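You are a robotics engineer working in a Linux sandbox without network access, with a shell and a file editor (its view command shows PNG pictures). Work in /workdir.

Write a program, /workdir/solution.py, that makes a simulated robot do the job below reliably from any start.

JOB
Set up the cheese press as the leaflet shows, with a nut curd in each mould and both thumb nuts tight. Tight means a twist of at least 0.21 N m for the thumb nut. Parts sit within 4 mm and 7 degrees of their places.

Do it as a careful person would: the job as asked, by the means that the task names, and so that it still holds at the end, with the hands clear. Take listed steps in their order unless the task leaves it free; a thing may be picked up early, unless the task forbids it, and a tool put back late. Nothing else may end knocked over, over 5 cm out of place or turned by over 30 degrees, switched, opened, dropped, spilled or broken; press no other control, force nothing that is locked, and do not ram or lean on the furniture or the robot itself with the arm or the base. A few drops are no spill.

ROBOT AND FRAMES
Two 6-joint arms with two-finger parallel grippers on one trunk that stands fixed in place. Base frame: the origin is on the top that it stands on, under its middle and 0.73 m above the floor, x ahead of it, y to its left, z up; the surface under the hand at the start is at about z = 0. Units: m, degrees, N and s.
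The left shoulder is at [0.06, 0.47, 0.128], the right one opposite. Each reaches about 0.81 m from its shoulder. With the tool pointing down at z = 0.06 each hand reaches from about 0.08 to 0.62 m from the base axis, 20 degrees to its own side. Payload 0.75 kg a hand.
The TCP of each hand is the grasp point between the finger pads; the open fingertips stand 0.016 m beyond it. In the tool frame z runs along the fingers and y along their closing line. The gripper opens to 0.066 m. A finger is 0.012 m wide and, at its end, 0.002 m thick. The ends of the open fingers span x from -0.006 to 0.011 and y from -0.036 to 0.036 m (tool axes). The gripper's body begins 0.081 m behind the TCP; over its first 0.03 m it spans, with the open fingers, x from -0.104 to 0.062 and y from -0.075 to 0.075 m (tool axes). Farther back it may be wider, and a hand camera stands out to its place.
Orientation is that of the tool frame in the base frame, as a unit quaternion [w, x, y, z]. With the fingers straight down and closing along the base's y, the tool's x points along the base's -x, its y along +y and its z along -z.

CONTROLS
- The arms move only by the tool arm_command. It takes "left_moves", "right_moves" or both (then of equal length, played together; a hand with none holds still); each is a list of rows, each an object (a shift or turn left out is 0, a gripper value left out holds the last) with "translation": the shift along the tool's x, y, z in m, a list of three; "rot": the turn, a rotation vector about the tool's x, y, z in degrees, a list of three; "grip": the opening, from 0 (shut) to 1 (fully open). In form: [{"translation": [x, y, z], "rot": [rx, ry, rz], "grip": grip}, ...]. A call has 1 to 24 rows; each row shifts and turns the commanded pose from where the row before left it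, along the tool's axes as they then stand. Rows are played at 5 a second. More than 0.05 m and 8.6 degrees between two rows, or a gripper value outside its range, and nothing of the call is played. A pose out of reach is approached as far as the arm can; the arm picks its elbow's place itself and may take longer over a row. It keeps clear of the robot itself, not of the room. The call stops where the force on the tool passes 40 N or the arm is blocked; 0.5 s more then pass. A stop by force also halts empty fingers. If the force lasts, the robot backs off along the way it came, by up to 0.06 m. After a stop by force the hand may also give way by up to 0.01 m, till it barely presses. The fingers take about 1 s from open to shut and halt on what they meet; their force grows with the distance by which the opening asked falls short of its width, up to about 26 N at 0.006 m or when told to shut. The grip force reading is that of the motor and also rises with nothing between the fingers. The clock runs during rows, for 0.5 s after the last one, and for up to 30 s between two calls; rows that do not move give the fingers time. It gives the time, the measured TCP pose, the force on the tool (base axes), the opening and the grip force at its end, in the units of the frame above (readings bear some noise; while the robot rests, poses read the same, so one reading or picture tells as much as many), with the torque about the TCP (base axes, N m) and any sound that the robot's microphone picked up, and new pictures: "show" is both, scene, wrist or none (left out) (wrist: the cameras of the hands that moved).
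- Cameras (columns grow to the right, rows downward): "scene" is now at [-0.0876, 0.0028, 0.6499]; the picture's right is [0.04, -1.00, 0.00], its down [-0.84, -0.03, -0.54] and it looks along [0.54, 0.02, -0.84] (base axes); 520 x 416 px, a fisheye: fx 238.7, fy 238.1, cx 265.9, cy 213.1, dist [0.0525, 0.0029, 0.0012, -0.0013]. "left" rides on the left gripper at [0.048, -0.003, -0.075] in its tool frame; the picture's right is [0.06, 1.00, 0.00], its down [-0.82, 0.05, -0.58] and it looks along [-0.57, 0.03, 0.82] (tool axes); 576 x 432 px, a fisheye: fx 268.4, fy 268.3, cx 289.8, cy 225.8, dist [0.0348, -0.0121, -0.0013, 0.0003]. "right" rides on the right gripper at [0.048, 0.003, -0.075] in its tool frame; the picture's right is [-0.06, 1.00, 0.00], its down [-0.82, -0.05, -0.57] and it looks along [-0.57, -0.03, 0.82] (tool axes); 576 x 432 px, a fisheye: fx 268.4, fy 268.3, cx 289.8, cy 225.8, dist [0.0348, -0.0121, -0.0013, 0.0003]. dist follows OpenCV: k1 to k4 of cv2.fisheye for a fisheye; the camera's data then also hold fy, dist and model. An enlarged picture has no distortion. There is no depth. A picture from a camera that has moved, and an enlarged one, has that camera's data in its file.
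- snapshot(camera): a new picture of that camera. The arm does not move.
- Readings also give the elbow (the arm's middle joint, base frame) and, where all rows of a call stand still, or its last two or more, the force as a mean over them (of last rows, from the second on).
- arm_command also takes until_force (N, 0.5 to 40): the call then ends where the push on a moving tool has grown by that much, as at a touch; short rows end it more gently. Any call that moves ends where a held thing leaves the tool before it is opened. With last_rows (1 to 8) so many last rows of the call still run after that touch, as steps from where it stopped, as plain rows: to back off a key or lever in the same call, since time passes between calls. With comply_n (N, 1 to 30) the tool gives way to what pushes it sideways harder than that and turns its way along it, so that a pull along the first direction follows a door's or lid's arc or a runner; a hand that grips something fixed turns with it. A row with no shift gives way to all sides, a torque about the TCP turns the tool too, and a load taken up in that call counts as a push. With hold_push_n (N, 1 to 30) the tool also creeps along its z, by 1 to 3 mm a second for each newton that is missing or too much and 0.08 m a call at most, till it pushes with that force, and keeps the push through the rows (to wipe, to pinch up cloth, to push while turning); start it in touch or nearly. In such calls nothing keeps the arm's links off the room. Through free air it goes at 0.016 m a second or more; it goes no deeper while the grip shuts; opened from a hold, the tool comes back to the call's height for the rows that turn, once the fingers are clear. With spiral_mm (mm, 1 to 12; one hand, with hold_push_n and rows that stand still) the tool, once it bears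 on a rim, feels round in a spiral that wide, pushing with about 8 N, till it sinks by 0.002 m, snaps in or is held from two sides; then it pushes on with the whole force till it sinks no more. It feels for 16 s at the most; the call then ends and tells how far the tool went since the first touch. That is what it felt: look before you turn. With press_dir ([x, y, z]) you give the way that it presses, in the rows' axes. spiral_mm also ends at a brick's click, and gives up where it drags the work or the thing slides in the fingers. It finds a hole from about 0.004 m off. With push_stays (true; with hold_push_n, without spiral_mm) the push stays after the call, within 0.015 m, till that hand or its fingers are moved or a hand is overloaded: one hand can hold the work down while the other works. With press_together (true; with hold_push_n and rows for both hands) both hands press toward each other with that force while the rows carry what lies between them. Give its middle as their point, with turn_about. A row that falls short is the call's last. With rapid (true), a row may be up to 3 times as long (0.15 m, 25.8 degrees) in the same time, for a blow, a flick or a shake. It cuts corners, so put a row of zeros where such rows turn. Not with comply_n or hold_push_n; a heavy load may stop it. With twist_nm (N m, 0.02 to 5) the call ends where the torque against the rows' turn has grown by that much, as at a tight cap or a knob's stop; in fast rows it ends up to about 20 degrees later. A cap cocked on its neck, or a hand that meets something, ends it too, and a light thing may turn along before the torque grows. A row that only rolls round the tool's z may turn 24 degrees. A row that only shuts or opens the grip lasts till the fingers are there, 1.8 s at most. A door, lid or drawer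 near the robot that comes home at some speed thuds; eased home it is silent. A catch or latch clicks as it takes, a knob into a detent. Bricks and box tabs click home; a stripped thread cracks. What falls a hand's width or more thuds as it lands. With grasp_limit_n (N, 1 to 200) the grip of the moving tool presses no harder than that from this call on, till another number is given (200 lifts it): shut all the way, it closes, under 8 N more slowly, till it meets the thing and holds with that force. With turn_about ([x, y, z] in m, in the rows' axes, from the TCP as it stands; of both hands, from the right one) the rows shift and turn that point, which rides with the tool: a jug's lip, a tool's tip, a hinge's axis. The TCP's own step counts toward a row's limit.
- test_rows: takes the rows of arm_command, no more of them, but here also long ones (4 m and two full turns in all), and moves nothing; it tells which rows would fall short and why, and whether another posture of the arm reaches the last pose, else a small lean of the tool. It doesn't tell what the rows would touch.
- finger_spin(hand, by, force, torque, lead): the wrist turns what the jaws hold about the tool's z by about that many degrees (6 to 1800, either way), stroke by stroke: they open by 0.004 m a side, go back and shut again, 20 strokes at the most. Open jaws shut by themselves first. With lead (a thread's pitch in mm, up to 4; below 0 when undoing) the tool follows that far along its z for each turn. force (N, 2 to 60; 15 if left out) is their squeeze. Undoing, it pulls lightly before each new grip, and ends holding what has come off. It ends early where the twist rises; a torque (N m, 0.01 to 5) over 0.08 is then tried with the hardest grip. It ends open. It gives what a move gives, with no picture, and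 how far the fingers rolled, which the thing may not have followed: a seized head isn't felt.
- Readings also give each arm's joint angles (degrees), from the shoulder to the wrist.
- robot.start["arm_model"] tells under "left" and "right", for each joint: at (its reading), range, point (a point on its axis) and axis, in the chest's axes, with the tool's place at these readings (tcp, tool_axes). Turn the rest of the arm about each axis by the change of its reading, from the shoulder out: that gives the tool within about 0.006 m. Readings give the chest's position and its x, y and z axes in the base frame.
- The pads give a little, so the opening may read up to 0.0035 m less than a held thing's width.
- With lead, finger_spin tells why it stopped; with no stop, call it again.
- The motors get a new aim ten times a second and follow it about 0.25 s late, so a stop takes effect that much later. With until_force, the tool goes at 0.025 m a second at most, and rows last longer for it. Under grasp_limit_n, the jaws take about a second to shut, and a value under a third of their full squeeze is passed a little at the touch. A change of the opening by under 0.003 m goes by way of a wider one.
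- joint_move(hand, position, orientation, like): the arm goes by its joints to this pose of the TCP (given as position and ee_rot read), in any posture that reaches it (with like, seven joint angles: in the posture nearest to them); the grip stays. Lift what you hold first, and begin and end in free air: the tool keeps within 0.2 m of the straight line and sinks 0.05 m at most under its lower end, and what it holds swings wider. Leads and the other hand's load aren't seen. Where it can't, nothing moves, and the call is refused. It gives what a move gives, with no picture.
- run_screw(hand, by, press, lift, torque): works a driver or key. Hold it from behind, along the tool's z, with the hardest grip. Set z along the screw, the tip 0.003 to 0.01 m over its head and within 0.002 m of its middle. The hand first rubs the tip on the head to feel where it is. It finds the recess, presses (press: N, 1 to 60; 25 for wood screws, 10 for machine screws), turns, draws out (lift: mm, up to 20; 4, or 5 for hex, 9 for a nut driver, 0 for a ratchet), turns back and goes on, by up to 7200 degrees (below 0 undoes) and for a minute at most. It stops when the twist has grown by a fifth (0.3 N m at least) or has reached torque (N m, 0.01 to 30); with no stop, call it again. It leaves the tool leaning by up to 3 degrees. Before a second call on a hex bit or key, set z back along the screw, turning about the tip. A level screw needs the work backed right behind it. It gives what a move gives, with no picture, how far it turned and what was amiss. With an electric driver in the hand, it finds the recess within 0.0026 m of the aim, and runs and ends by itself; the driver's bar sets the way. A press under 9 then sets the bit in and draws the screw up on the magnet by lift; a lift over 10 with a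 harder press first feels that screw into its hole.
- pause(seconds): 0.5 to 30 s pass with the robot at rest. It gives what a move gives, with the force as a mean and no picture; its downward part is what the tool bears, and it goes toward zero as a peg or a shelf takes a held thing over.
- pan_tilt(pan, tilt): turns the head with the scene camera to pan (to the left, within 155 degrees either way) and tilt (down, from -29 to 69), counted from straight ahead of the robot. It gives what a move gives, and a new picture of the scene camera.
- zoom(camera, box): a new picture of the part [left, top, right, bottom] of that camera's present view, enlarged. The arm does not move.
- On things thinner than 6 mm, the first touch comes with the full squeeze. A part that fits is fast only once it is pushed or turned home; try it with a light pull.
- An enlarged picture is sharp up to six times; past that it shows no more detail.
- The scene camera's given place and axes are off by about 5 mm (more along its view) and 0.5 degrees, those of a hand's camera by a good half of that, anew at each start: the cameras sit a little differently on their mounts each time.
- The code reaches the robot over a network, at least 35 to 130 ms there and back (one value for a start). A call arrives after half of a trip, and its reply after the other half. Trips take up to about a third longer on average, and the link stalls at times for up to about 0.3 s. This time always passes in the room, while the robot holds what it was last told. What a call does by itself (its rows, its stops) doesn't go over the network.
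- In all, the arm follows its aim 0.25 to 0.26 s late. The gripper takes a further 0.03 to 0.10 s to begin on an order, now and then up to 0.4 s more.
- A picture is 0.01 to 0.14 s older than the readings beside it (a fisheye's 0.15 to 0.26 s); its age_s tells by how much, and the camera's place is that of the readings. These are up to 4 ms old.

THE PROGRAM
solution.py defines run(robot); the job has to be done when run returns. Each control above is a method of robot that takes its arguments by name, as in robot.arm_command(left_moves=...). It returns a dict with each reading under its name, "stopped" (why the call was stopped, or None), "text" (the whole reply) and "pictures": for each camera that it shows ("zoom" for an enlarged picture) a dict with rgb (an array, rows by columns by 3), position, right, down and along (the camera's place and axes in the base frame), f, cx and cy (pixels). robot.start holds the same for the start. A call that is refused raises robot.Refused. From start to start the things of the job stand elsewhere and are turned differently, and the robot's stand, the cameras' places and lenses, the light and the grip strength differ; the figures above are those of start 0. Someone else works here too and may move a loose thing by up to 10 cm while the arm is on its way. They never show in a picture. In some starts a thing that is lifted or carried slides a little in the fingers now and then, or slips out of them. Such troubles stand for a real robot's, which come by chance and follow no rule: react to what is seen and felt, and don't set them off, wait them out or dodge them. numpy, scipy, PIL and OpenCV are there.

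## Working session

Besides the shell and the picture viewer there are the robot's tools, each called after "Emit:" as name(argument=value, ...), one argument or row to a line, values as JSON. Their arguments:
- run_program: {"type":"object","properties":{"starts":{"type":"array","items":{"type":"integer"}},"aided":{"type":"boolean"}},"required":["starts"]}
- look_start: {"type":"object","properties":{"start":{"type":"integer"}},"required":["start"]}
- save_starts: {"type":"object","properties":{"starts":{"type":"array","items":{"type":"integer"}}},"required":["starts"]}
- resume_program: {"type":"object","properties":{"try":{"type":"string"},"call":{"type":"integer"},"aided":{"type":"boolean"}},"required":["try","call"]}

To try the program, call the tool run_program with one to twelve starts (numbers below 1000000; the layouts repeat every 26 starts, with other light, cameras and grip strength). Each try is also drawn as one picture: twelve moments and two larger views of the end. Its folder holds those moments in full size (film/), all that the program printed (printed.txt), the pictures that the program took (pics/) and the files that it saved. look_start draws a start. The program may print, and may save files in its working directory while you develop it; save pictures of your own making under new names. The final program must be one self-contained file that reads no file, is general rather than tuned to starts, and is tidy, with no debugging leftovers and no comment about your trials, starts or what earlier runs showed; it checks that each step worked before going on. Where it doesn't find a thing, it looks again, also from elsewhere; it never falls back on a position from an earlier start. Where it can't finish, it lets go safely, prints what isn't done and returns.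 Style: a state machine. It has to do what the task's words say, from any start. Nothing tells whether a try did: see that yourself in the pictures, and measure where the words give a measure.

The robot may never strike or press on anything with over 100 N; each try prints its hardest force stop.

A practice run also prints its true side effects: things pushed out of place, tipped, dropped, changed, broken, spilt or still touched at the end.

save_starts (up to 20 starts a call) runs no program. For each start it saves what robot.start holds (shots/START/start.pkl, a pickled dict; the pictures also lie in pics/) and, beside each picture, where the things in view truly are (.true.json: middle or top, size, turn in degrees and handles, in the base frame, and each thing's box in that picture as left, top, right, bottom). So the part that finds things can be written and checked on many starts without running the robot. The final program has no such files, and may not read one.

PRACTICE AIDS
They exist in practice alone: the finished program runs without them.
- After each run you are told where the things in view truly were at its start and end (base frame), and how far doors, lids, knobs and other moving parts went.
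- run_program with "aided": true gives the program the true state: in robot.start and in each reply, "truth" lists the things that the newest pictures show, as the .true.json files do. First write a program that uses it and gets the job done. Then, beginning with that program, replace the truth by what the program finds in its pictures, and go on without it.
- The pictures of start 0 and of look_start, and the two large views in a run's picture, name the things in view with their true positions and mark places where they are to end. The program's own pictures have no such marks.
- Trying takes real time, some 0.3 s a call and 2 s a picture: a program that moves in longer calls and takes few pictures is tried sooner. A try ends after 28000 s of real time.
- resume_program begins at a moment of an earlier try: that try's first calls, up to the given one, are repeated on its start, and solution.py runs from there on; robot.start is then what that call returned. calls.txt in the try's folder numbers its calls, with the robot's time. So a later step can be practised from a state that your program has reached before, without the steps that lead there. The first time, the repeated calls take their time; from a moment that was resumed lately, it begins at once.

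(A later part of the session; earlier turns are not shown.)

```bash
cd /workdir && cat src/5_arm.py src/6_plan.py
```

```text
# ---------------------------------------------------------------- the arms

UPPER_ARM, FOREARM, HAND, CRANK = 0.3059, 0.3, 0.1997, 11.24
WIDEST = 66 * MM
DOWN = np.diag([-1.0, 1.0, -1.0])
JOINT_LIMITS = np.array([(-150, -65, 21, -85, 20, -165), (150, 67, 157, 85, 121, 165)])


class Arm:
    """One arm: its kinematics, the errors of its readings, its moves and its camera.

    `read` is the tool's pose as the motors tell it, `tool` where it truly is on the map, `aim` the
    commanded joint angles, and `held` the part between the fingers, with its pose in the tool frame.
    """

    def __init__(self, robot, side):
        self.robot, self.side = robot, side
        self.shoulder = np.add(robot.start["arm_model"][side]["point"][1], robot.start["chest position"])
        self.errors, self.variance = np.zeros(24), np.eye(24)
        self.held = self.mount = self.green = None
        self.take_in(robot.start)
        self.aim = self.goal = self.seen_at = self.joints

    def take_in(self, reply):
        w, x, y, z = reply[self.side + "_ee_rot"]
        self.read = frame(Rotation.from_quat([x, y, z, w]).as_matrix(), reply[self.side + "_position"])
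        self.joints = self.joints_of(self.read)
        self.opening = reply[self.side + "_width"]
        self.reply = reply

    # Kinematics

    def joints_of(self, pose):
        wrist = moved(pose, -HAND * Z) - self.shoulder
        bend = np.arccos(np.clip((wrist @ wrist - UPPER_ARM ** 2 - FOREARM ** 2) / (2 * UPPER_ARM * FOREARM), -1, 1))
        lift = np.arctan2(norm(wrist[:2]), wrist[2]) - np.arctan2(FOREARM * np.sin(bend), UPPER_ARM + FOREARM * np.cos(bend))
        waist, lift, bend = heading(wrist), np.degrees(lift), np.degrees(bend)
        rest = (turn(Z * waist) @ turn(Y * (lift + bend))).T @ pose[:3, :3]
        return np.array([waist, lift - CRANK, bend + CRANK, heading(rest[:, 2]), angle_between(Z, rest[:, 2]),
                         heading(rest[2] * [-1, 1, 1])])

    def links(self, joints):
        """The tool's pose, and each joint's axis and a point on it."""
        waist = turn(Z * joints[0])
        forearm = waist @ turn(Y * (joints[1] + joints[2]))
        hand = forearm @ turn(Z * joints[3]) @ turn(Y * joints[4])
        elbow = self.shoulder + UPPER_ARM * waist @ turn(Y * (joints[1] + CRANK)) @ Z
        wrist = elbow + FOREARM * forearm @ Z
        return (frame(hand @ turn(Z * joints[5]), wrist + HAND * hand @ Z),
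                np.array([Z, waist @ Y, waist @ Y, forearm @ Z, hand @ Y, hand @ Z]),
                np.array([self.shoulder, self.shoulder, elbow, wrist, wrist, wrist]))

    def pose_of(self, joints):
        return self.links(joints)[0]

    def spare(self, pose):
        """How far the joints stay from their limits at a true pose; below zero it is out of reach."""
        joints = self.joints_of(self.read_for(pose))
        return min((joints - JOINT_LIMITS[0]).min(), (JOINT_LIMITS[1] - joints).min())

    # The errors of the readings: an offset of each joint, of the tool and of the map, and a rest
    # that holds near the posture of the last picture. A Kalman filter learns them.

    def nearness(self, joints):
        return np.exp(-(norm((joints - self.seen_at) * [1, 1, 1, 1, 1, 0.4]) / 40) ** 2)

    def effects(self, read):
        joints = self.joints_of(read)
        _, axes, points = self.links(joints)
        by_joints = np.hstack([np.radians(np.cross(axes, read[:3, 3] - points)), axes]).T
        return np.hstack([by_joints * [0.8, 0.6, 0.8, 2.5, 2, 2.5], leeway(0.7, 0.3, read), leeway([6, 6, 2], 0.35),
                          leeway(0.8, 0.25) * self.nearness(joints)])

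    def true_of(self, read):
        error = self.effects(read) @ self.errors
        return frame(turn(error[3:]) @ read[:3, :3], read[:3, 3] + error[:3])

    def read_for(self, pose):
        read = pose
        for _ in range(3):
            error = self.effects(read) @ self.errors
            read = frame(turn(-error[3:]) @ pose[:3, :3], pose[:3, 3] - error[:3])
        return read

    @property
    def tool(self):
        return self.true_of(self.read)

    @property
    def load(self):
        """The held part where it is on the map, in a list that is empty if there is none."""
        return [self.held.at(self.tool @ self.held.pose)] if self.held else []

    # The camera

    def picture(self):
        view = View(self.robot.snapshot(camera=self.side)["pictures"][self.side], self.side)
        if self.mount is None:
            fingers = Thing("fingers", self.read, [finger_edges(self.opening)])
            fit = Fit([view], [fingers], leeway(3, 0.1), view.eye)
            if fit.support < 0.6:
                raise Setback(f"the {self.side} camera does not show its fingers clearly")
            self.mount, self.green = inverse(fit.motion @ self.read) @ view.pose, Chart(view).green
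        view.pose = self.tool @ self.mount
        mask_fingers(view, self.tool, self.opening)
        return view

    def look(self, things):
        """Takes a picture and learns from the known things in it where the hand truly is."""
        view = self.picture()
        fading = np.r_[np.ones(18), np.full(6, 0.9 * self.nearness(self.joints))]
        self.errors, self.seen_at = self.errors * fading, self.joints
        self.variance = self.variance * np.outer(fading, fading) + np.diag(1 - fading ** 2)
        effects = self.effects(self.read)
        expected = effects @ self.variance @ effects.T
        view.pose, place = self.tool @ self.mount, self.tool[:3, 3]
        fit = Fit([view], things, 1.5 * np.linalg.cholesky(expected), place, self.load, starts=60, spacing=7)
        view.support = fit.support
        if fit.support > 0.35:
            change = np.r_[moved(fit.motion, place) - place, turn_vector(fit.motion)]
            gain = self.variance @ effects.T @ np.linalg.inv(expected + 9 * fit.variance)
            self.errors = self.errors - gain @ change
            self.variance = self.variance - gain @ effects @ self.variance
            view.pose = self.tool @ self.mount
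        return view

    # Moves. `goal` holds the joint angles last asked for. Coming down, the arm rests near its aim;
    # on the way up, friction holds the shoulder and the elbow back, so their aim has to lead.

    def lead(self, joints):
        return np.array([0, -0.6 - 3.2 * norm((self.pose_of(joints)[:3, 3] - self.shoulder)[:2]), -0.6, 0, 0, 0])

    def command(self, rows, **options):
        self.take_in(self.robot.arm_command(**{self.side + "_moves": rows}, **options))
        stop = self.reply["stopped"] or "out of reach" * ("out of reach" in self.reply["text"])
        if stop:
            self.aim = self.goal = self.joints
        if stop and "torque grew" not in stop:
            raise Setback(f"the {self.side} arm {stop}")

    def play(self, aims):
        rows = []
        for aim in aims:
            change = inverse(self.pose_of(self.aim)) @ self.pose_of(aim)
            count = 1 + int(max(norm(change[:3, 3]) / 0.048, norm(turn_vector(change)) / 8.4))
            shift, spin = change[:3, 3] / count, turn_vector(change) / count
            rows += [{"translation": (turn(-spin * i) @ shift).tolist(), "rot": spin.tolist()} for i in range(count)]
            self.aim = aim
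        rows.append({})
        for first in range(0, len(rows), 24):
            self.command(rows[first:first + 24])

    def line(self, poses, pace):
        path = []
        for end in map(self.read_for, poses):
            start = self.pose_of(self.goal)
            shift, spin = end[:3, 3] - start[:3, 3], turn_vector(end @ inverse(start))
            count = 1 + int(max(norm(shift), norm(spin) * 3.2 * MM) / pace)
            path += [self.joints_of(frame(turn(spin * share) @ start[:3, :3], start[:3, 3] + shift * share))
                     for share in np.arange(1, count + 1) / count]
            self.goal = path[-1]
        return path

    def go(self, up=(), down=(), pace=25 * MM):
        """Moves in straight lines, first up and across through some true poses, then down through others."""
        rising, sinking = self.line(up, pace), np.reshape(self.line(down, pace / 2), (-1, 6))
        sinking[::-1, 1] = np.minimum.accumulate(sinking[::-1, 1])  # a shoulder that overshoots would not come back
        rising += list(sinking[:1]) if rising else []
        self.play([*(joints + self.lead(joints) for joints in rising), *sinking])

    def accept(self, share=1.0):
        """After a descent in free air: lets the next move make up for a share of what this one missed."""
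        self.aim = self.goal = self.goal + share * (self.joints - self.goal)

    def creep(self, pose):
        self.go(down=[pose], pace=8 * MM)
        self.accept(0.55)

    def poise(self, sink=0.0):
        """Aims so that the hand neither sinks nor rises by itself while its wrist rolls."""
        self.goal = self.joints_of(shifted(self.pose_of(self.goal), -sink * Z))
        self.play([self.goal + self.lead(self.goal) / 2])

    def grip(self, opening, **options):
        self.command([{"grip": float(np.clip(opening / WIDEST, 0, 1))}, {}], **options)

    def roll(self, angle, opening=None, **options):
        """Rolls the wrist, after setting the fingers if an opening is given. Returns the twist then felt."""
        count = 1 + int(abs(angle) / 23.9)
        rows = [] if opening is None else [{"grip": opening / WIDEST}]
        self.aim, self.goal = (joints + angle * np.eye(6)[5] for joints in (self.aim, self.goal))
        self.command(rows + [{"rot": [0, 0, float(angle / count)]}] * count + [{}], **options)
        return self.reply[self.side + "_torque"][2]


# ---------------------------------------------------------------- planning

PAD = np.array([3, 0, 13]) * MM  # where the fingertips bear, in the tool frame
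TIP_CORNERS = np.array([(-3, 0, 16), (10, 0, 16)]) * MM
HOVER = 45 * MM
STAGING_COST, LAST_RESORT = 5, 200
Stance = namedtuple("Stance", "cost tool")
Plan = namedtuple("Plan", "cost arm part hold step spot")
Perch = namedtuple("Perch", "stroke arm tool step")
NO_STANCE, NO_PLAN = Stance(np.inf, None), Plan(np.inf, *[None] * 5)


def cheapest(options, default):
    return min([default, *options], key=lambda option: option.cost)


def gape(kind):
    """The opening with which the fingers come to a part or leave it."""
    return min(WIDEST, (PARTS[kind].width + 16) * MM)


def holds(kind):
    """The ways to hold a part, as their cost and its pose in the tool frame, the best first."""
    pitches = (0, 15, 30) if kind == "bar" else (0, 15, 30, 45, 58, 90)
    offsets = (0, 25, 50, 75) if kind == "bar" else (0,)
    ways = []
    for pitch, offset in {(a * p, b * o) for p in pitches for o in offsets for a in (-1, 1) for b in (-1, 1)}:
        tool = frame(DOWN @ turn(Y * pitch), np.array([offset, 0, PARTS[kind].grip]) * MM) @ frame(place=-PAD)
        tool = shifted(tool, Z * max(0, 2.2 * MM - moved(tool, TIP_CORNERS)[:, 2].min()))
        ways.append((abs(pitch) / 8 + (pitch / 12) ** 2 + (offset / 25) ** 2, inverse(tool)))
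    return sorted(ways, key=lambda way: way[0])


def clearance(tool, boxes, points):
    points = moved(inverse(tool), points[norm(points - moved(tool, -0.08 * Z)) < 0.24])[:, None]
    return norm(np.maximum(0, np.maximum(boxes[:, 0] - points, points - boxes[:, 1]))).min(initial=1)


def upward(tool):
    """The direction nearest to straight up in which the fingers slide along a part."""
    return unit(Z - tool[2, 1] * tool[:3, 1])


def within_reach(arm, tool):
    """The pose, leaned outward or inward about its place as far as it takes to reach it."""
    across = np.cross(unit((tool[:3, 3] - arm.shoulder) * [1, 1, 0]), Z)
    for lean in sorted(range(-39, 60, 3), key=abs):
        leaned = about(turn(across * lean), tool[:3, 3]) @ tool
        if arm.spare(leaned) >= 0:
            return leaned
    raise Setback(f"the way is out of the {arm.side} arm's reach")


def stance(table, arm, part, hold, rise, without=()):
    """The best pose of the tool on a part, from which it can go up by `rise` without turning."""
    obstacles, boxes = table.obstacles(without), gripper_boxes(gape(part.kind))
    corners = np.array([list(itertools.product(*box.T)) for box in boxes]).reshape(-1, 3)
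    best = NO_STANCE
    ways_up = [part] if part.kind == "follower" else [part, part.flipped()]
    for way_up, yaw in itertools.product(ways_up, range(0, 360, 180 if part.kind == "bar" else 10)):
        tool = way_up.pose @ frame(turn(Z * yaw)) @ inverse(hold)
        if tool[2, 2] > -0.45 or abs(tool[2, 1]) > 0.5:
            continue
        way = [shifted(tool, upward(tool) * height) for height in np.linspace(0, rise, 4)]
        spare = min(arm.spare(way[0]), arm.spare(way[-1]))
        low = moved(tool, corners)
        floor = (low[:, 2] - table.ground(low, 2 * MM)).min() / MM
        if spare < -3 or floor < -1.5:
            continue
        near = obstacles[obstacles[:, 2] > low[:, 2].min() + MM]
        gap = min(clearance(pose, boxes, near) for pose in way) / MM
        if gap > 0.3:
            outlook = tool[:3, 0] @ (table.board.foot - tool[:3, 3])
            cost = ((max(0, 12 - gap) / 2.2) ** 2 + (max(0, 8 - spare) / 5) ** 2 + 4 * abs(tool[2, 1]) + 2 * outlook
                    + (arm.joints_of(tool)[5] / 150) ** 2 + LAST_RESORT * (spare < 0 or floor < 0.8 or gap < 2))
            best = cheapest([Stance(cost, tool)], best)
    return best


def seating(table, arm, step, hold):
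    """The stance in which a held part is let go on the press."""
    kind, end = step
    level = PARTS[kind].seat
    if kind == "curd":
        level = PARTS[kind].entry + 3 - moved(inverse(hold), TIP_CORNERS)[:, 2].min() / MM
    part = Thing(kind, table.seat(step) @ frame(place=(level - PARTS[kind].seat) * MM * Z))
    below = [thing for (_, other), thing in table.seated.items() if end * other >= 0]
    return stance(table, arm, part, hold, (PARTS[kind].entry + 14 - level) * MM, below)


def picking(table, arm, part, hold, gone=None):
    return stance(table, arm, part, hold, HOVER, [part, gone])


def direct_plan(table, arms, parts, steps, gone=None, limit=np.inf):
    """A plan to take one of the parts straight to its seat."""
    best = NO_PLAN
    for (cost, hold), arm in itertools.product(holds(parts[0].kind), arms):
        if cost - 1 > min(best.cost, limit):
            break
        pick, part = min(((picking(table, arm, p, hold, gone).cost, p) for p in parts), key=lambda pair: pair[0])
        if cost + pick - 0.5 < best.cost:
            place, step = min((seating(table, arm, s, hold).cost, s) for s in steps)
            best = cheapest([Plan(cost + pick + place, arm, part, hold, step, None)], best)
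    return best


def free_spots(table, samples, arms, gone=None):
    """Flat, free places for a part, turned like one of the samples, that the arms can get to; the handiest first."""
    others = cKDTree(table.obstacles([gone])[:, :2])
    grid = np.mgrid[0.12:0.48:0.015, -0.33:0.331:0.015, 0:1].reshape(3, -1).T + table.board.foot * Y
    reach = np.max([norm((grid - arm.shoulder)[:, :2]) for arm in arms], axis=0)
    spots = []
    for sample in samples:
        points = grid[:, None] + np.unique((sample.skin() * [1, 1, 0]).round(4), axis=0)
        edge = table.beyond(table.board, points)
        on_board, on_table = edge.max(1) < -2 * MM, edge.min(1) > 12 * MM
        gap = others.query(points[..., :2], distance_upper_bound=0.1)[0].min(1)
        cost = 40 * np.maximum(np.abs(reach - 0.4) - 0.08, 0) + np.interp(gap, [0, 0.045, 0.1], [4, 0.4, 0]) + on_table
        cost -= np.abs(unit((grid - arms[0].shoulder) * [1, 1, 0]) @ sample.axis)
        spots += [(cost[i], sample.at(shifted(sample.pose, grid[i] + Z * BOARD_TOP * on_board[i])))
                  for i in np.flatnonzero((on_board | on_table) & (gap > 12 * MM) & (edge.max(1) < 0.1))]
    chosen = []
    for _, spot in sorted(spots, key=lambda option: option[0]):
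        if len(chosen) < 6 and all(norm(spot.middle - other.middle) > 0.025 for other in chosen):
            chosen.append(spot)
    return chosen


def staged_plan(table, arms, parts, steps, posture):
    """A plan to set a part down on a free spot, from where either arm can take it to the press."""
    best = NO_PLAN
    takers = [arm for arm in arms if any(seating(table, arm, step, holds(step[0])[0][1]).cost < 20 for step in steps)]
    for part, arm in itertools.product(parts, arms):
        picks = ((cost + picking(table, arm, part, hold).cost, hold) for cost, hold in holds(part.kind))
        picks = list(itertools.islice((pick for pick in picks if pick[0] < best.cost), 2))
        for spot in free_spots(table, posture(part.kind, 15), [arm] if arm in takers else arms, part) if picks else []:
            for cost, hold in picks:
                cost += picking(table, arm, spot, hold, part).cost
                if cost + 1 < best.cost:
                    cost += direct_plan(table, arms, [spot], steps, part, best.cost - cost).cost
                    best = cheapest([Plan(cost, arm, part, hold, None, spot)], best)
    return best._replace(cost=best.cost + STAGING_COST)


def perch_plan(table, arms, step):
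    """The arm that can turn a nut in the longest strokes, and its pose at the start of a stroke."""
    nut, boxes = table.seated[step], gripper_boxes(gape("nut"))
    obstacles = table.obstacles([thing for (_, end), thing in table.seated.items() if end * step[1] >= 0])
    best = Perch(0, None, None, step)
    for arm in arms:
        place = nut.foot + 5 * MM * nut.axis
        square = frame(swing(Z, nut.axis) @ turn(Z * heading(place - arm.shoulder)) @ DOWN, place)
        with contextlib.suppress(Setback):
            middle = within_reach(arm, square)
            lean = angle_between(middle[:3, 2], square[:3, 2])
            rolls = np.arange(-140, 141, 10)
            tools = [middle @ frame(turn(Z * roll)) for roll in rolls]
            free = [clearance(tool, boxes[-4:], obstacles) > 10 * MM and clearance(tool, boxes, obstacles) > 3 * MM
                    and lean * abs(np.sin(np.radians(roll))) < 4.5 for roll, tool in zip(rolls, tools)]
            for span, in ndimage.find_objects(ndimage.label(free)[0]):
                stroke = np.ptp(rolls[span]) - norm(place - arm.shoulder)
                best = max(best, Perch(stroke, arm, tools[span.start], step), key=lambda perch: perch.stroke)
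    if not best.arm:
        raise Setback("neither hand has the reach and the room to turn the nut")
    return best


def route(table, arm, end):
    """Poses from the tool's present one to `end`: up, across just clear of everything, and down."""
    first, last = arm.joints, arm.joints_of(arm.read_for(end))
    count = 2 + int(np.abs((last - first) / [3.5, 3.5, 5, 6, 6, 7.5]).max())
    poses = [arm.true_of(arm.pose_of(joints)) for joints in np.linspace(first, last, count)]
    boxes, obstacles = gripper_boxes(arm.opening), table.obstacles()
    if arm.held:
        boxes = np.vstack([boxes, [(arm.held.skin().min(0), arm.held.skin().max(0))]])
    heights = np.array([pose[2, 3] for pose in poses])
    for index, pose in list(enumerate(poses))[1:-1]:
        while clearance(shifted(pose, (heights[index] - pose[2, 3]) * Z), boxes, obstacles) < 18 * MM and heights[index] < 0.3:
            heights[index] += 10 * MM
    heights = ndimage.maximum_filter1d(heights, 3)
    heights = np.minimum(np.maximum.accumulate(heights), np.maximum.accumulate(heights[::-1])[::-1])
    poses = [poses[0], *(shifted(pose, (height - pose[2, 3]) * Z) for pose, height in zip(poses, heights)), end]
    way = []
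    for start, stop in zip(poses, poses[1:]):
        count = 1 + int(abs(stop[2, 3] - start[2, 3]) / 0.024)
        way += [within_reach(arm, shifted(stop, (start - stop)[:3, 3] * left / count)) for left in range(count)[::-1]]
    return way[:-count], way[-count:]
```

```bash
cd /workdir && cat src/7_job.py
```

```text
# ---------------------------------------------------------------- the job

PITCH = 1.25 * MM
FREE_TURN = 1950  # how far a nut turns from the start of its thread while it stays clear of its spring
TIGHT = 0.28  # N m beyond the twist of a free nut, which leaves a margin for the noise of the reading
PATIENCE = 5  # setbacks at one step before the job is given up


class Job:
    """The state machine. Each state is a method that returns the next one; a Setback leads to `recover`.

    Each part:  survey > choose > (search) > prepare > reach > grasp > carry > align > lower > release > leave
    Each nut:   survey > choose > perch > run_down > tighten > leave
    """

    def __init__(self, robot):
        self.robot, self.table = robot, Table(robot)
        self.arms = [Arm(robot, side) for side in ("left", "right")]
        self.plan, self.setbacks, self.attempts = NO_PLAN, Counter(), 0
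        self.goal = self.seat = None
        self.best_support = 0.0
        self.slack = {step: FREE_TURN for step in STEPS if step[0] == "nut"}  # of the nuts that are not yet tight

    @property
    def arm(self):
        return self.plan.arm

    @property
    def kind(self):
        return self.plan.part.kind

    @property
    def patience(self):
        return PATIENCE - max(self.setbacks.values(), default=0)

    def run(self):
        state = self.begin
        while state:
            try:
                state = state()
            except (Setback, self.robot.Refused) as setback:
                print(f"Setback in {state.__name__}: {setback}")
                self.setbacks[len(self.table.open_steps) + len(self.slack)] += 1
                state = self.let_go if self.patience < -2 else self.recover if self.table.leaflet else self.begin

    # States that look and decide

    def begin(self):
        for arm in self.arms:
            arm.go([frame(DOWN, arm.tool[:3, 3] * [1, 1, 0] + 0.27 * Z), self.rest_pose(arm)])
        self.table.survey()
        for arm in self.arms:
            arm.look(self.table.things)
        return self.choose

    def survey(self):
        self.park()
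        self.table.survey()
        return self.choose

    def choose(self):
        if self.arm and self.arm.held:
            return self.put_aside
        if self.patience <= 0 or not self.slack:
            return self.finish
        if not self.table.open_steps:
            return self.perch
        steps, parts = self.table.next_up()
        return self.search if len(parts) < len(steps) else self.prepare

    def search(self):
        """Looks for a missing part with the hands' cameras, from several places over the table."""
        table = self.table
        steps, parts = table.next_up()
        for arm in self.arms:
            for pose in self.lookouts(arm):
                if len(parts) < len(steps):
                    arm.go(*route(table, arm, pose))
                    table.look_for(steps[0][0], Chart(arm.look(table.things), green=arm.green))
                    steps, parts = table.next_up()
            self.park()
        if steps and not parts:
            raise Setback(f"no {steps[0][0]} is to be seen")
        return self.prepare if steps else self.choose

    def prepare(self):
        steps, parts = self.table.next_up()
        self.plan = direct_plan(self.table, self.arms, parts, steps)
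        if self.plan.cost > STAGING_COST + 1:
            self.plan = cheapest([staged_plan(self.table, self.arms, parts, steps, upright)], self.plan)
        if self.plan.cost > LAST_RESORT - 1:
            self.plan = cheapest([staged_plan(self.table, self.arms, parts, steps, toppled)], self.plan)
        if self.plan.cost == np.inf:
            raise Setback(f"there is no way to take a {parts[0].kind} to the press")
        return self.reach

    # States that move a part

    def reach(self):
        part = self.plan.part
        self.goal = picking(self.table, self.arm, part, self.plan.hold).tool
        self.come_down_on(part)
        return self.grasp

    def grasp(self):
        arm, part = self.arm, self.plan.part
        arm.grip(0, grasp_limit_n=12 if self.kind == "curd" else 200)
        if not -5 < arm.opening / MM - PARTS[self.kind].width < 2:
            raise Setback(f"the fingers stand {arm.opening / MM:.0f} mm apart, which is not the {self.kind}'s width")
        arm.held = part.at(inverse(self.goal) @ part.pose)
        if arm.held.axis[2] > 0:
            arm.held = arm.held.flipped()
        arm.held.pose[:3, 3] += (inverse(arm.tool) @ self.goal)[:3, 3] * [1, 0, 1]
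        self.table.loose.remove(part)
        self.table.doubtful, self.best_support = self.plan.step, 0.0
        arm.go([shifted(self.goal, upward(self.goal) * 30 * MM)], pace=12 * MM)
        self.check_grip()
        self.find_load(arm.look(self.table.things), 2)
        return self.carry

    def carry(self):
        arm, step, spot = self.arm, self.plan.step, self.plan.spot
        self.goal = (seating(self.table, arm, step, arm.held.pose) if step else picking(self.table, arm, spot, arm.held.pose)).tool
        if self.goal is None:
            raise Setback(f"the {self.kind} sits badly in the fingers")
        self.seat = self.table.seat(step) if step else frame(place=moved(self.goal, arm.held.foot))
        self.attempts = 0
        self.travel(self.at_height(self.entry + 19 * MM))
        return self.align

    def align(self):
        """Creeps down to just over the entry, steering by the pictures; starts anew if it ends up off."""
        arm = self.arm
        play = PARTS[self.kind].play * MM if self.plan.step else 4 * MM
        for round_ in range(5):
            self.measure()
            for _ in range(12):
                if self.height < self.entry + 3 * MM:
                    break
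                arm.creep(self.at_height(max(self.height - 3.5 * MM, self.entry + 1.5 * MM)))
                self.check_grip()
            self.measure()
            if self.miss < play * (1 + round_ / 4):
                return self.lower
            self.back_off()
        raise Setback(f"the {self.kind} cannot be steered over its place")

    def lower(self):
        """Goes straight down till the part is in its seat, or till the hand lags because the part has met something."""
        arm, start, top = self.arm, self.arm.true_of(self.arm.pose_of(self.arm.goal)), self.height
        end = self.height_at(self.goal)
        depth = lag = 0.0
        while self.height > end + 0.5 * MM and lag < (3 * MM if self.height < end + 2 * MM else 7 * MM):
            depth += np.clip((min(self.height - end, self.entry - self.height)) / 2, 2 * MM, 8 * MM)
            arm.go(down=[shifted(start, -depth * self.seat[:3, 2])], pace=8 * MM)
            lag = max(depth - (top - self.height), 0)
            self.check_grip()
        if self.height < end + 2.5 * MM:
            return self.release
        self.back_off()
        self.attempts += 1
        if self.attempts > 6:
            raise Setback(f"the {self.kind} does not go down into its place")
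        return self.align

    def release(self):
        arm, table, step = self.arm, self.table, self.plan.step
        if step:
            table.seated[step] = arm.held.at(self.seat)
        else:
            table.loose.append(self.plan.spot)
        arm.held = None
        arm.grip(gape(self.kind))
        return self.leave

    # States that turn a nut. A nut that is tightened alone tips the bar, so both are run down first.

    def perch(self):
        self.plan = perch_plan(self.table, self.arms, max(self.slack, key=self.slack.get))
        self.goal, nut = self.plan.tool, self.table.seated[self.plan.step]
        self.come_down_on(nut)
        self.arm.accept()
        self.arm.poise()
        return self.run_down

    def run_down(self):
        arm, step = self.arm, self.plan.step
        while self.slack[step]:
            start, angle = arm.aim[5], min(self.plan.stroke, self.slack[step])
            self.slack[step] -= angle
            arm.roll(angle, opening=0, grasp_limit_n=200, twist_nm=0.2)
            if arm.reply["stopped"]:
                self.slack[step] = 0
            self.end_stroke(start)
        return self.leave if any(self.slack.values()) else self.tighten

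    def tighten(self):
        """Turns in ever smaller steps and reads the twist at rest, till three readings in a row say tight."""
        arm = self.arm
        free = np.mean([arm.roll(3) for _ in range(6)])
        arm.roll(-18)
        for _ in range(1 + int(FREE_TURN / self.plan.stroke)):
            start, twists = arm.aim[5], [0.0] * 3
            arm.grip(0, grasp_limit_n=200)
            while arm.aim[5] - start < self.plan.stroke - 5 and np.mean(twists[-3:]) < TIGHT:
                twists.append(arm.roll(np.interp(max(twists[-2:]) / TIGHT, [0.4, 0.8, 1.2], [18, 5, 1])) - free)
            self.end_stroke(start)
            if np.mean(twists[-3:]) >= TIGHT:
                del self.slack[self.plan.step]
                return self.leave
        raise Setback("the nut does not get tight")

    def leave(self):
        self.withdraw(self.arm)
        return self.survey

    # States for when things go wrong, and the end

    def recover(self):
        """Backs away from a step that failed. A part that is still in the fingers stays there."""
        arm = self.arm
        if arm and not self.rests(arm):
            self.take_stock(arm)
            if not arm.held:
                arm.grip(arm.opening + 12 * MM)
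            self.withdraw(arm, 70 * MM if arm.held else 45 * MM)
            arm.go(down=[shifted(arm.true_of(arm.pose_of(arm.goal)), -3 * MM * Z)])
            arm.accept()
        return self.survey

    def put_aside(self):
        """Sets down a part that could not be fitted, so that it can be taken anew."""
        arm = self.arm
        for posture in (upright, toppled):
            for spot in free_spots(self.table, posture(self.kind, 15), [arm]):
                if picking(self.table, arm, spot, arm.held.pose).cost < np.inf:
                    self.plan = self.plan._replace(step=None, spot=spot)
                    return self.carry
        raise Setback(f"there is no place to set the {self.kind} down")

    def let_go(self):
        """The last resort: lowers a held part where it is till it touches something, and leaves it there."""
        for arm in [arm for arm in self.arms if arm.held]:
            with contextlib.suppress(Setback, self.robot.Refused):
                start = arm.tool
                for depth in np.arange(0, start[2, 3], 5 * MM):
                    arm.go(down=[shifted(start, -depth * Z)])
                    if depth > 20 * MM and arm.tool[2, 3] > start[2, 3] - depth + 8 * MM:
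                        break
            with contextlib.suppress(Setback, self.robot.Refused):
                arm.grip(arm.opening + 12 * MM)
                self.withdraw(arm)
        return self.finish

    def finish(self):
        undone = [f"{count} x {kind} to be put on the press" for kind, count in Counter(k for k, _ in self.table.open_steps).items()]
        undone += [f"{len(self.slack)} x nut to be tightened"] if self.slack else []
        print("Not done: " + "; ".join(undone) if undone else "The press is set up and both thumb nuts are tight.")

    # Their helpers

    @staticmethod
    def rest_pose(arm):
        """Beside the board, out of the scene camera's way, with the hand's camera on the press."""
        side = np.sign(arm.shoulder[1])
        return frame(turn(Z * -90 * side) @ DOWN @ turn(Y * -22), (0.31, 0.38 * side, 0.25))

    def rests(self, arm):
        return norm((arm.tool - self.rest_pose(arm))[:3, 3]) < 0.03

    def park(self):
        for arm in self.arms:
            if not self.rests(arm):
                arm.go(*route(self.table, arm, self.rest_pose(arm)))
            if not arm.held and arm.opening < WIDEST - 3 * MM:
                arm.grip(WIDEST)

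    def lookouts(self, arm):
        side = np.sign(arm.shoulder[1])
        places = np.array([(0.42, 0.36, 0.2), (0.42, 0.17, 0.2), (0.28, 0.22, 0.2), (0.2, 0.25, 0.2)]) * [1, side, 1]
        return [within_reach(arm, frame(turn(Z * heading(place - arm.shoulder)) @ DOWN, place)) for place in places]

    def come_down_on(self, part):
        """Takes the open fingers to their goal round a part, looking at it before each step down."""
        arm, up = self.arm, upward(self.goal)
        arm.grip(gape(part.kind))
        clear = ((part.skin() - moved(self.goal, PAD)) @ up).max() + 9 * MM
        self.travel(shifted(self.goal, up * max(HOVER, clear + 20 * MM)))
        wanted, lag = np.inf, 0.0
        for _ in range(14):
            self.find_part(part)
            off = (arm.tool - self.goal)[:3, 3]
            height, aside = off @ up, norm(off - up * (off @ up))
            lag = max(lag + 0.55 * (height - wanted), 0)
            if aside < 3 * MM and height < (1.2 * MM if lag < 3 * MM else 3 * MM):
                return
            if lag > 9 * MM:
                break
            if height > clear + 6 * MM:
                wanted = clear + 3 * MM
            elif aside > 2.5 * MM:
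                wanted = max(height - MM, 0)
            else:
                wanted = max(0.3 * height - 1.5 * MM, 0)
            arm.creep(within_reach(arm, shifted(self.goal, up * wanted)))
        raise Setback(f"the fingers do not come down round the {part.kind}")

    @staticmethod
    def withdraw(arm, rise=40 * MM):
        tool = arm.tool
        arm.go([within_reach(arm, shifted(tool, upward(tool) * height)) for height in (rise / 2, rise)], pace=10 * MM)

    def end_stroke(self, start):
        """Opens the fingers and rolls back to where the stroke began, as much lower as the nut has come down."""
        arm, nut = self.arm, self.table.seated[self.plan.step]
        if arm.opening < 20 * MM:
            raise Setback("the fingers have lost the nut")
        angle = arm.aim[5] - start
        nut.pose = shifted(nut.pose, -nut.axis * PITCH * angle / 360)
        arm.roll(-angle, opening=gape("nut") - 4 * MM)
        arm.poise(sink=PITCH * angle / 360)

    def travel(self, pose):
        up, down = route(self.table, self.arm, within_reach(self.arm, shifted(pose, 12 * MM * Z)))
        self.arm.go(up, [*down, within_reach(self.arm, pose)])
        self.arm.accept(0.7)

    def back_off(self):
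        above = [within_reach(self.arm, self.at_height(self.entry + rise)) for rise in (22 * MM, 14 * MM)]
        self.arm.go(above[:1], above[1:], pace=8 * MM)
        self.arm.accept(0.5)

    @property
    def entry(self):
        return (PARTS[self.kind].entry - PARTS[self.kind].seat) * MM if self.plan.step else 0.0

    def height_at(self, tool):
        return moved(inverse(self.seat) @ tool, self.arm.held.foot)[2]

    @property
    def height(self):
        """How far the held part is above its seat."""
        return self.height_at(self.arm.tool)

    def at_height(self, height):
        """The pose of the tool that has the held part square over its seat."""
        if not self.plan.step:
            return shifted(self.goal, Z * (height - self.height_at(self.goal)))
        yaw = heading((inverse(self.seat) @ self.goal @ self.arm.held.pose)[:3, 0])
        yaw = 180 * round(yaw / 180) if self.kind == "bar" else yaw
        return self.seat @ frame(turn(Z * yaw), Z * height) @ inverse(self.arm.held.pose)

    @property
    def miss(self):
        """How far the held part's hole or middle is from where it has to come down."""
        points = np.outer((-1, 1), X) * (ROD_X * MM if self.kind == "bar" else 0)
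        wanted = self.at_height(self.height) @ self.arm.held.pose
        return norm((moved(self.arm.load[0].pose, points) - moved(wanted, points))[:, :2]).max()

    @staticmethod
    def take_stock(arm):
        arm.command([{}] * 4)
        if arm.opening < 5 * MM:
            arm.held = None

    def check_grip(self):
        if self.arm.opening < 5 * MM:
            raise Setback(f"the {self.kind} has left the fingers")

    def find_part(self, part):
        """Corrects the place of the part that the hand is coming to, and the hand's goal with it."""
        table, view = self.table, self.arm.look(self.table.things)
        if part in table.loose:
            group, spread = [part], resting_leeway(part, 1.5)
        else:
            group, spread = table.press, sliding(0.7, 0.3)
        fit = Fit([view], group, spread, part.middle, table.things, starts=10)
        for thing in group:
            thing.pose = fit.motion @ thing.pose
        self.goal = fit.motion @ self.goal
        if fit.support < 0.3 or colour_match([view], self.arm.green, part, table.things) < 0.3:
            raise Setback(f"the {part.kind} is no longer where it was")

    def find_load(self, view, doubt=1):
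        """Measures how the part sits in the fingers; looks more widely if it seems to have slid."""
        arm, pad = self.arm, moved(self.arm.tool, PAD)
        fit = Fit([view], arm.load, doubt * leeway([0.7, 0.4, 0.4], [0.4, 1.2, 0.5], arm.tool), pad, starts=16)
        if fit.support < max(0.85 * self.best_support, 0.5):
            wide = Fit([view], arm.load, leeway([4, 0.5, 4], [1, 10, 1], arm.tool), pad, starts=150)
            fit = wide if wide.support > fit.support + 0.08 else fit
        if fit.support < 0.25:
            raise Setback(f"the {self.kind} is not seen in the fingers")
        self.best_support = max(self.best_support, fit.support)
        arm.held.pose = inverse(arm.tool) @ fit.motion @ arm.load[0].pose

    def measure(self):
        arm, table = self.arm, self.table
        view = arm.look(table.things)
        self.find_load(view)
        if self.plan.step and self.kind == "bar":
            self.measure_from_aside()
        elif self.plan.step:
            fit = Fit([view], table.press, leeway(0.6, 0.15), arm.load[0].foot, arm.load, starts=6)
            if fit.support < 0.3:
                raise Setback("the press is no longer where it was")
            fit.move_cameras([view])
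            for guide in table.guides(self.plan.step):
                guide.pose = Fit([view], [guide], sliding(0.5, 0.01), guide.foot, table.press + arm.load, 6).motion @ guide.pose
            self.seat = fit.motion @ table.seat(self.plan.step)

    def measure_from_aside(self):
        """The bar hides the press from its own hand, so the head and the other hand watch its ends."""
        arm, table = self.arm, self.table
        tips = moved(table.base.pose, np.array([(-ROD_X, 0, ROD_TOP - 25), (ROD_X, 0, ROD_TOP - 25)]) * MM)
        other, = (a for a in self.arms if a is not arm)
        closeups = []
        for wide in (table.overview, other.look(table.things)):
            views = [wide.zoom(self.robot, pixel) for pixel in wide.project(tips)]
            Fit(views, table.press, leeway(0.7, 0.1), tips.mean(0), arm.load, starts=10).move_cameras(views)
            closeups += views
        bar = arm.held.at(table.seat(self.plan.step) @ inverse(self.seat) @ arm.load[0].pose)
        fit = Fit(closeups, [bar], leeway(2, 0.8), bar.middle, [table.base], starts=30)
        self.seat = arm.load[0].pose @ inverse(fit.motion @ bar.pose) @ table.seat(self.plan.step)


def run(robot):
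    Job(robot).run()
```

```bash
cd /workdir && cat dev.py exp/trace.py exp/sum.py exp/pic.py exp/mock.py build.py sub.py; ls runs | tail -30
```

```text
import pickle,glob,time,sys,os
for _f in sorted(glob.glob('/workdir/src/[1-9]_*.py')): exec(compile(open(_f).read(),_f,'exec'))
from mont import mont
np.set_printoptions(precision=2,suppress=True,linewidth=200)
def rpose(r,h):
    q=r[h+'_ee_rot']; return frame(Rotation.from_quat(q[1:]+q[:1]).as_matrix(),r[h+'_position'])
def draw(view,things,scale=2,fit=None,others=(),gamma=.8):
    im=cv2.resize(np.uint8(255*(np.clip(view.image,0,255)/255)**gamma),None,fx=scale,fy=scale,interpolation=cv2.INTER_CUBIC)
    if not things: return im
    p=Probes(view,things,others,np.zeros(3),leeway(.01,.001),4)
    if not len(p.pixels): return im
    f=(p.strengths*np.exp(-.5*p.offsets**2)).max(1)
    for u,g in zip(p.pixels,f):
        cv2.circle(im,tuple(np.int32(((u+.5)*scale-.5)*16)),16 if scale>1 else 10,(0,255,0) if g>.4 else (255,0,0),-1,cv2.LINE_AA,4)
    return im
def truth_things(T):
    out=[]
    bd=[t for t in T if 'board' in t['name']]
    for t in T:
        k=t['name'].split()[-1]
        if k not in SHAPES: continue
        R=turn(Z*t['yaw']); c=np.array(t['centre'])
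        if t['tilt']>3 and bd:
            b=bd[0]; l=turn(Z*b['yaw']).T@(c-b['centre']); i=np.argmax(np.abs(l[:2])-[.36,.16]); o=turn(Z*b['yaw'])[:,i]*np.sign(l[i])
            R=turn(np.cross(Z,o)*t['tilt'])
        th=Thing(k,frame(R)); th.pose[:3,3]=c-R[:,2]*th.height/2; th.t=t; out.append(th)
    return out
def records(folder):
    f=open(folder+'/rec.pkl','rb')
    while True:
        try: n,k,r=pickle.load(f)
        except EOFError: return
        if isinstance(r,dict):
            for p in r['pictures'].values(): p['rgb']=cv2.imdecode(p['rgb'],1)
        yield n,k,r
exec(open('/workdir/exp/state.py').read())
class Replay:
    class Refused(Exception): pass
    def __init__(s,folder,n=0,stop=10**9):
        s.it=records(folder); s.start=next(s.it)[2]; s.n=0; s.stop=stop
        for _ in range(n): next(s.it); s.n+=1
    def __getattr__(s,name):
        def call(**k):
            if s.n>=s.stop: raise KeyboardInterrupt
            n,kk,r=next(s.it); s.n+=1
            if n!=name: print('DIVERGED',s.n,n,name); raise KeyboardInterrupt
            return r
        return call
def job_at(folder,n,name=None,n0=0):
    F=open(folder+'/states.pkl','rb')
    while True:
        a,b,data=pickle.load(F)
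        if a==n and name in(None,b): return load_job(data,Replay(folder,n-n0))
# ---- dev tracing
import pickle,time,sys,traceback,os
np.set_printoptions(precision=1,suppress=True,linewidth=200)
_F=None
def P(*a):
    global _F
    if _F is None: _F=open(globals().get('LOGNAME','log.txt'),'w')
    __builtins__['print'](*a,file=_F,flush=True) if isinstance(__builtins__,dict) else __builtins__.print(*a,file=_F,flush=True)
_print=print
def print(*a): P('!!',*a); _print(*a)
class Rec:
    def __init__(s,robot):
        s.r=robot; s.Refused=robot.Refused; s.start=robot.start; s.n=globals().get('N0',0); s.clock=0; s.f=open('rec.pkl','wb'); s.put('start',{},robot.start); Rec.me=s
    def put(s,name,k,r):
        if isinstance(r,dict):
            s.clock=r.get('clock',s.clock)
            r=dict(r); r['pictures']={c:{**p,'rgb':cv2.imencode('.png',p['rgb'],[cv2.IMWRITE_PNG_COMPRESSION,1])[1]} for c,p in (r.get('pictures') or {}).items()}
        pickle.dump((name,k,r),s.f); s.f.flush()
    def __getattr__(s,name):
        def call(**k):
            s.n+=1
            try: r=getattr(s.r,name)(**k)
            except s.Refused as e: s.put(name,k,str(e)); raise
            s.put(name,k,r)
            extra=[l for l in r['text'].split('\n') if not l.startswith(('left_','right_','chest','head','clock','stops so','left joints','right joints'))]
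            if name not in('snapshot','zoom','pan_tilt') and extra: P('      TEXT',s.n,name,extra)
            return r
        return call
def _wrap(cls,name,after=None,before=None):
    if not hasattr(cls,name): return
    f=getattr(cls,name)
    def g(s,*a,**k):
        if before: before(s,*a,**k)
        r=f(s,*a,**k)
        if after: after(s,r,*a,**k)
        return r
    g.__name__=name; setattr(cls,name,g)
FITS=[]
def _fit(s,r,views,things,spread,pivot,others=(),*a,**k):
    s.tag='%s:%.2f/%d%s'%(things[0].kind if len(things)==1 else 'all' if things[0].kind=='board' else 'press',s.support,s.count,str((moved(s.motion,pivot)-pivot)*1000).replace(' ',',').replace(',,',',').replace('[,','['))
    FITS.append(s.tag)
    if 'ONFIT' in globals(): ONFIT(s,views,things,others)
_wrap(Fit,'__init__',_fit)
def fits():
    t=' '.join(FITS[-7:]); FITS.clear(); return t
_S=open('states.pkl','wb')
def _enter(j,name):
    FITS.clear(); P('[%d %.0fs] %s'%(Rec.me.n,Rec.me.clock,name)); pickle.dump((Rec.me.n,name,dump_job(j)),_S); _S.flush()
def rel(j):
    r=inverse(j.seat)@j.arm.load[0].pose
    return 'rel %s tilt %s%s'%(r[:3,3]*1000,np.degrees(r[:2,2]),' yaw %.2f'%(wrap(2*heading(r[:3,0]))/2) if j.kind=='bar' else '')
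for _n in 'begin survey search reach grasp carry align lower perch run_down tighten leave release recover put_aside finish'.split():
    _wrap(Job,_n,before=lambda s,_n=_n:_enter(s,_n))
_wrap(Job,'prepare',lambda s,r:r==s.reach and P('== %s %s %s cost %.1f at %s tilt %.0f pitch %.0f x %.0f spot %s'%(s.kind,s.plan.step,s.arm.side,s.plan.cost,s.plan.part.foot*1000,angle_between(Z,s.plan.part.axis),angle_between(-Z,s.plan.hold[:3,2]),s.plan.hold[0,3]*1000,s.plan.spot and s.plan.spot.foot*1000)))
_wrap(Job,'find_part',lambda s,r,p:P('   part',Rec.me.n,'off',(inverse(s.goal)@s.arm.tool)[:3,3]*1000,fits()))
_wrap(Job,'grasp',lambda s,r:P('   held',Rec.me.n,'w %.1f'%(s.arm.opening*1000),s.arm.held.foot*1000,np.degrees(s.arm.held.axis[:2]),fits()))
_wrap(Job,'measure',lambda s,r:P('   meas',Rec.me.n,rel(s),'miss %.1f'%(s.miss*1000),'held',s.arm.held.foot*1000,fits()))
def _cg(s,r):
    c=sys._getframe(2).f_code.co_name
    if c in('lower','align'): P('     ',c,rel(s),'F',s.arm.reply[s.arm.side+'_wrist_force'])
_wrap(Job,'check_grip',_cg)
_cm=colour_match
def colour_match(*a):
    r=_cm(*a); FITS.append('col%.2f'%r); return r
_wrap(Table,'check_seats',before=lambda s,c:(setattr(s,'_b',FITS[-1]),FITS.clear(),setattr(s,'_d',s.doubtful)),after=lambda s,r,c:P('   seat',s._d,'OK' if not s.doubtful else 'NOT SEEN',s._b,FITS[-3:],[(k[0][0]+str(k[1]),*np.round(moved(inverse(s.base.pose),p.foot)*1000,1).tolist()) for k,p in s.seated.items()][-3:]))
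def _sv(s,r):
    now={}
    for p in [s.base]+s.loose: now[(p.kind,*np.round(p.middle*1000).astype(int).tolist(),int(angle_between(Z,p.axis)))]=p
    old=getattr(s,'_old',{}); s._old=now
    P('   map',len(s.loose),'of',len(s.open_steps),[k for k in now if not any(k[0]==o[0] and np.abs(np.subtract(k[1:],o[1:])).max()<4 for o in old)])
_wrap(Table,'survey',_sv); _wrap(Table,'look_for',lambda s,r,*a:_sv(s,r))
TW=[]
_wrap(Arm,'roll',lambda s,r,a,**k:TW.append('%.0f:%.2f/%.0f'%(a,r,s.opening*1000)))
def _es(s,r,*a):
    P('   stroke',Rec.me.n,' '.join(TW),'tool',moved(inverse(s.table.seated[s.plan.step].pose),s.arm.tool[:3,3])*1000); TW.clear()
_wrap(Job,'end_stroke',_es)
_wrap(Job,'perch',lambda s,r:P('== perch',s.plan.step,s.arm.side,'stroke %.0f'%s.plan.stroke,'lean %.0f'%angle_between(-Z,s.plan.tool[:3,2]),s.arm.joints))
def _resume(robot):
    j=load_job(STATE,robot); j.begin=getattr(j,STATE_NAME)
    for k,v in vars(Job(robot)).items(): vars(j).setdefault(k,v)
    if 'PATCH' in globals(): PATCH(j)
    j.run()
_run=run
def run(robot):
    try: _resume(Rec(robot)) if 'STATE' in globals() else _run(Rec(robot))
    except Exception as e: P(traceback.format_exc()); _print('CRASH',repr(e)); raise SystemExit(1)
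import sys,re,glob
for d in sorted(glob.glob('runs/%s_*'%sys.argv[1])):
    L=open(d+'/log.txt').read().split('\n'); out=[]; cur=None
    for l in L:
        if l.startswith('=='):
            w=l.split(); cur=[w[1][:4]+('*' if w[2]=='None' else '')+(('p'+re.search(r'pitch (\d+)',l)[1]).replace('p0','') if 'pitch' in l else ''),0,0,0]; out.append(cur)
        elif l.startswith('   part') and cur: cur[1]+=1
        elif l.startswith('   meas') and cur: cur[2]+=1
        elif l.endswith('] lower') and cur: cur[3]+=1
        elif l.startswith('['): n=l.split()[0][1:]
        elif l.startswith('!! Setback'): out.append('<%s %s>'%(n,l[14:70]))
        elif 'NOT SEEN' in l: out.append('<%s NOTSEEN>'%n)
        elif l.startswith('   map'):
            w=l.split()
            if w[1]!=w[3]: out.append('<%s map %s/%s>'%(n,w[1],w[3]))
        elif 'Error' in l: out.append('<%s>'%l)
    print(d[5:],' '.join(o if isinstance(o,str) else '%s:%d/%d/%d'%tuple(o) for o in out))
import sys
exec(open('dev.py').read())
d=sys.argv[1]; N=[int(x) for x in sys.argv[4:]]; ims={}
for i,(n,k,r) in enumerate(records(d)):
    if i in N and r['pictures']:
        im=np.ascontiguousarray(list(r['pictures'].values())[0]['rgb']); cv2.putText(im,'%d %s'%(i,k.get('camera','')),(4,16),0,.55,(255,255,0),1); ims[i]=im
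    if i>max(N): break
mont([ims[i] for i in N if i in ims],'v/a.png',int(sys.argv[2]),float(sys.argv[3]))
# smoke test of the state machine: ideal arm, no vision
exec(open('dev.py').read())
D=pickle.load(open('exp/sur.pkl','rb')); S=globals().get('S',26)
R0=list(records('runs/021_start%d'%S)); W,V0,wide0=D[S]
def _init(s,views,things,spread,pivot,others=(),starts=0,spacing=0): s.motion=np.eye(4); s.support=.7; s.count=99; s.variance=spread@spread.T/50; s.strain=0
Fit.__init__=_init
colour_match=lambda *a:.9
def _survey(T):
    if not T.board:
        T.board=[w for w in W if w.kind=='board'][0]; T.base=[w for w in W if w.kind=='base'][0]; T.overview=wide0; T.find_leaflet(Chart(wide0,V0)); T.loose=[w for w in W if w.kind in PARTS]
    if 'ONSURVEY' in globals(): ONSURVEY(T)
Table.survey=_survey
class Mock:
    class Refused(Exception): pass
    def __init__(s):
        s.start=R0[0][2]; s.p={h:rpose(s.start,h) for h in('left','right')}; s.w={'left':.066,'right':.066}; s.t=0; s.turned=Counter()
    def reply(s,tq=0):
        r=dict(s.start,text='',stopped=None,clock=s.t,pictures={})
        for h,p in s.p.items():
            q=Rotation.from_matrix(p[:3,:3]).as_quat(); r.update({h+'_position':p[:3,3].tolist(),h+'_ee_rot':[q[3],*q[:3]],h+'_width':s.w[h],h+'_torque':[0,0,tq]})
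        return r
    def arm_command(s,**k):
        import json; json.dumps(k); tq=.03
        for h in s.p:
            rows=k.get(h+'_moves',[]); assert len(rows)<=24
            for row in rows:
                rot=np.array(row.get('rot',[0,0,0.])); tr=np.array(row.get('translation',[0,0,0.])); assert norm(tr)<=.05 and (norm(rot)<=8.6 or norm(rot)<=24 and not rot[:2].any())
                s.p[h]=s.p[h]@frame(turn(rot),tr); s.t+=.2
                if 'grip' in row:
                    assert 0<=row['grip']<=1
                    s.w[h]=row['grip']*.066 or PARTS[J.plan.step[0] if J.plan.step else J.kind].width*MM-.001
                if isinstance(J.plan,Perch) and s.w[h]<.032: s.turned[J.plan.step]+=rot[2]; tq=.03+max(0,s.turned[J.plan.step]-2060)*.004
        s.t+=.6; r=s.reply(tq)
        if 'ONCMD' in globals(): ONCMD(s,r,k)
        return r
    def snapshot(s,camera): return dict(s.reply(),pictures={camera:[r for n,k,r in R0 if n=='snapshot' and k['camera']==camera][0]['pictures'][camera]})
    def zoom(s,camera,box): return dict(s.reply(),pictures=[r for n,k,r in R0 if n=='zoom'][0]['pictures'])
_ji=Job.__init__
def ji(s,r):
    global J; J=s; _ji(s,r)
Job.__init__=ji
LOGNAME='/tmp/mock.txt'; os.chdir('/tmp')
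exec(open('/workdir/exp/trace.py').read())
dump_job=lambda j:b''; Rec.put=lambda s,n,k,r:setattr(s,'clock',r['clock'])
run(Mock())
import sys,glob,pickle
src=''.join(open(f).read() for f in sorted(glob.glob('/workdir/src/[1-9]_*.py')))
src=src.rstrip('\n')+'\n'
for f in sys.argv[1:]:
    if ':' in f:
        d,n,name=f.split(':'); F=open(d+'/states.pkl','rb')
        while True:
            a,b,data=pickle.load(F)
            if a==int(n) and b==name: break
        src+='\nSTATE=%r\nSTATE_NAME=%r\nN0=%s\n'%(data,name,n); continue
    if f=='exp/trace.py': src+='\n\n'+open('exp/state.py').read()
    src+='\n\n'+open(f).read()
open('/workdir/solution.py','w').write(src)
compile(src,'solution.py','exec')
print(len(src.splitlines()),'lines')
def sub(f,a,b):
    f=__import__('glob').glob('/workdir/src/%d_*.py'%f)[0] if isinstance(f,int) else f
    s=open(f).read(); assert s.count(a)==1,(f,a,s.count(a)); open(f,'w').write(s.replace(a,b))
014_start5
015_start5
016_start5
017_start5
018_start5
019_start5
020_start5
021_start26
021_start27
021_start28
021_start29
021_start30
021_start32
021_start33
021_start34
021_start35
021_start36
021_start37
021_start38
022_start26
022_start28
023_start26
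023_start28
023_start32
024_start26
024_start27
024_start28
024_start29
024_start30
024_start31
```

```bash
cd /workdir && python3 exp/sum.py 024 | cut -c1-260
```

```text
024_start26 disc:4/2/1 disc*:4/2/1 disc:4/2/1 moul:4/2/1 moul*:4/2/1 moul:4/2/1 curd:4/2/1 curd:4/2/1 foll:5/2/1 foll*:4/2/1 foll:4/2/1 bar:2/0/0 <449 reach: the bar is no longer where it was> bar:2/0/0 <472 reach: the bar is no longer where it was> bar:1/0/0 
024_start27 disc:5/2/1 disc*:4/2/1 disc:4/2/1 moul:4/2/1 moul:4/2/1 curd:4/2/1 curdp15:4/6/1 foll:4/2/1 follp15:3/2/1 <388 prepare: there is no way to take a bar to the press> <399 prepare: there is no way to take a bar to the press> <408 prepare: there is no 
024_start28 disc:5/2/1 disc:6/8/2 moul:4/2/1 moulp15:4/2/1 curd:5/2/1 curd:5/2/1 foll:4/4/1 foll:4/6/1 bar:4/2/1 spri:0/0/0 <434 reach: the spring is no longer where it was> spri:4/4/1 spri*p90:5/2/1 sprip45:4/2/1 nut:4/4/1 nut:8/4/1 perc:5/0/0 perc:4/0/0 perc
024_start29 disc:5/4/1 discp15:4/2/1 moul:4/2/1 moul*:4/2/1 moul:4/2/1 curd:4/2/1 curdp15:4/4/1 foll:4/2/1 follp15:5/12/1 <351 align: the follower cannot be steered over its place> <382 NOTSEEN> <382 map 5/6> <409 NOTSEEN> foll:5/2/1 bar*:4/2/1 bar:4/12/4 spri
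024_start30 disc:4/6/1 disc:4/2/1 moul:4/2/1 moulp15:4/4/1 curd:0/0/0 <185 reach: the curd is no longer where it was> curd:4/2/1 curd:4/2/1 foll:4/4/1 foll:4/4/1 bar:4/4/1 spri:4/2/1 spri:4/2/1 nut:4/2/1 nut:9/2/1 perc:5/0/0 perc:4/0/0 perc:0/0/0
024_start31 disc:4/2/1 disc:5/2/1 moul:4/2/1 moul:5/7/2 <156 align: the left arm out of reach> <165 NOTSEEN> <165 map 9/10> <190 NOTSEEN> moul:4/12/2 curd:4/2/1 curd:5/2/1 foll:0/0/0 <361 reach: the follower is no longer where it was> foll:4/2/1 foll:4/6/1 bar
```

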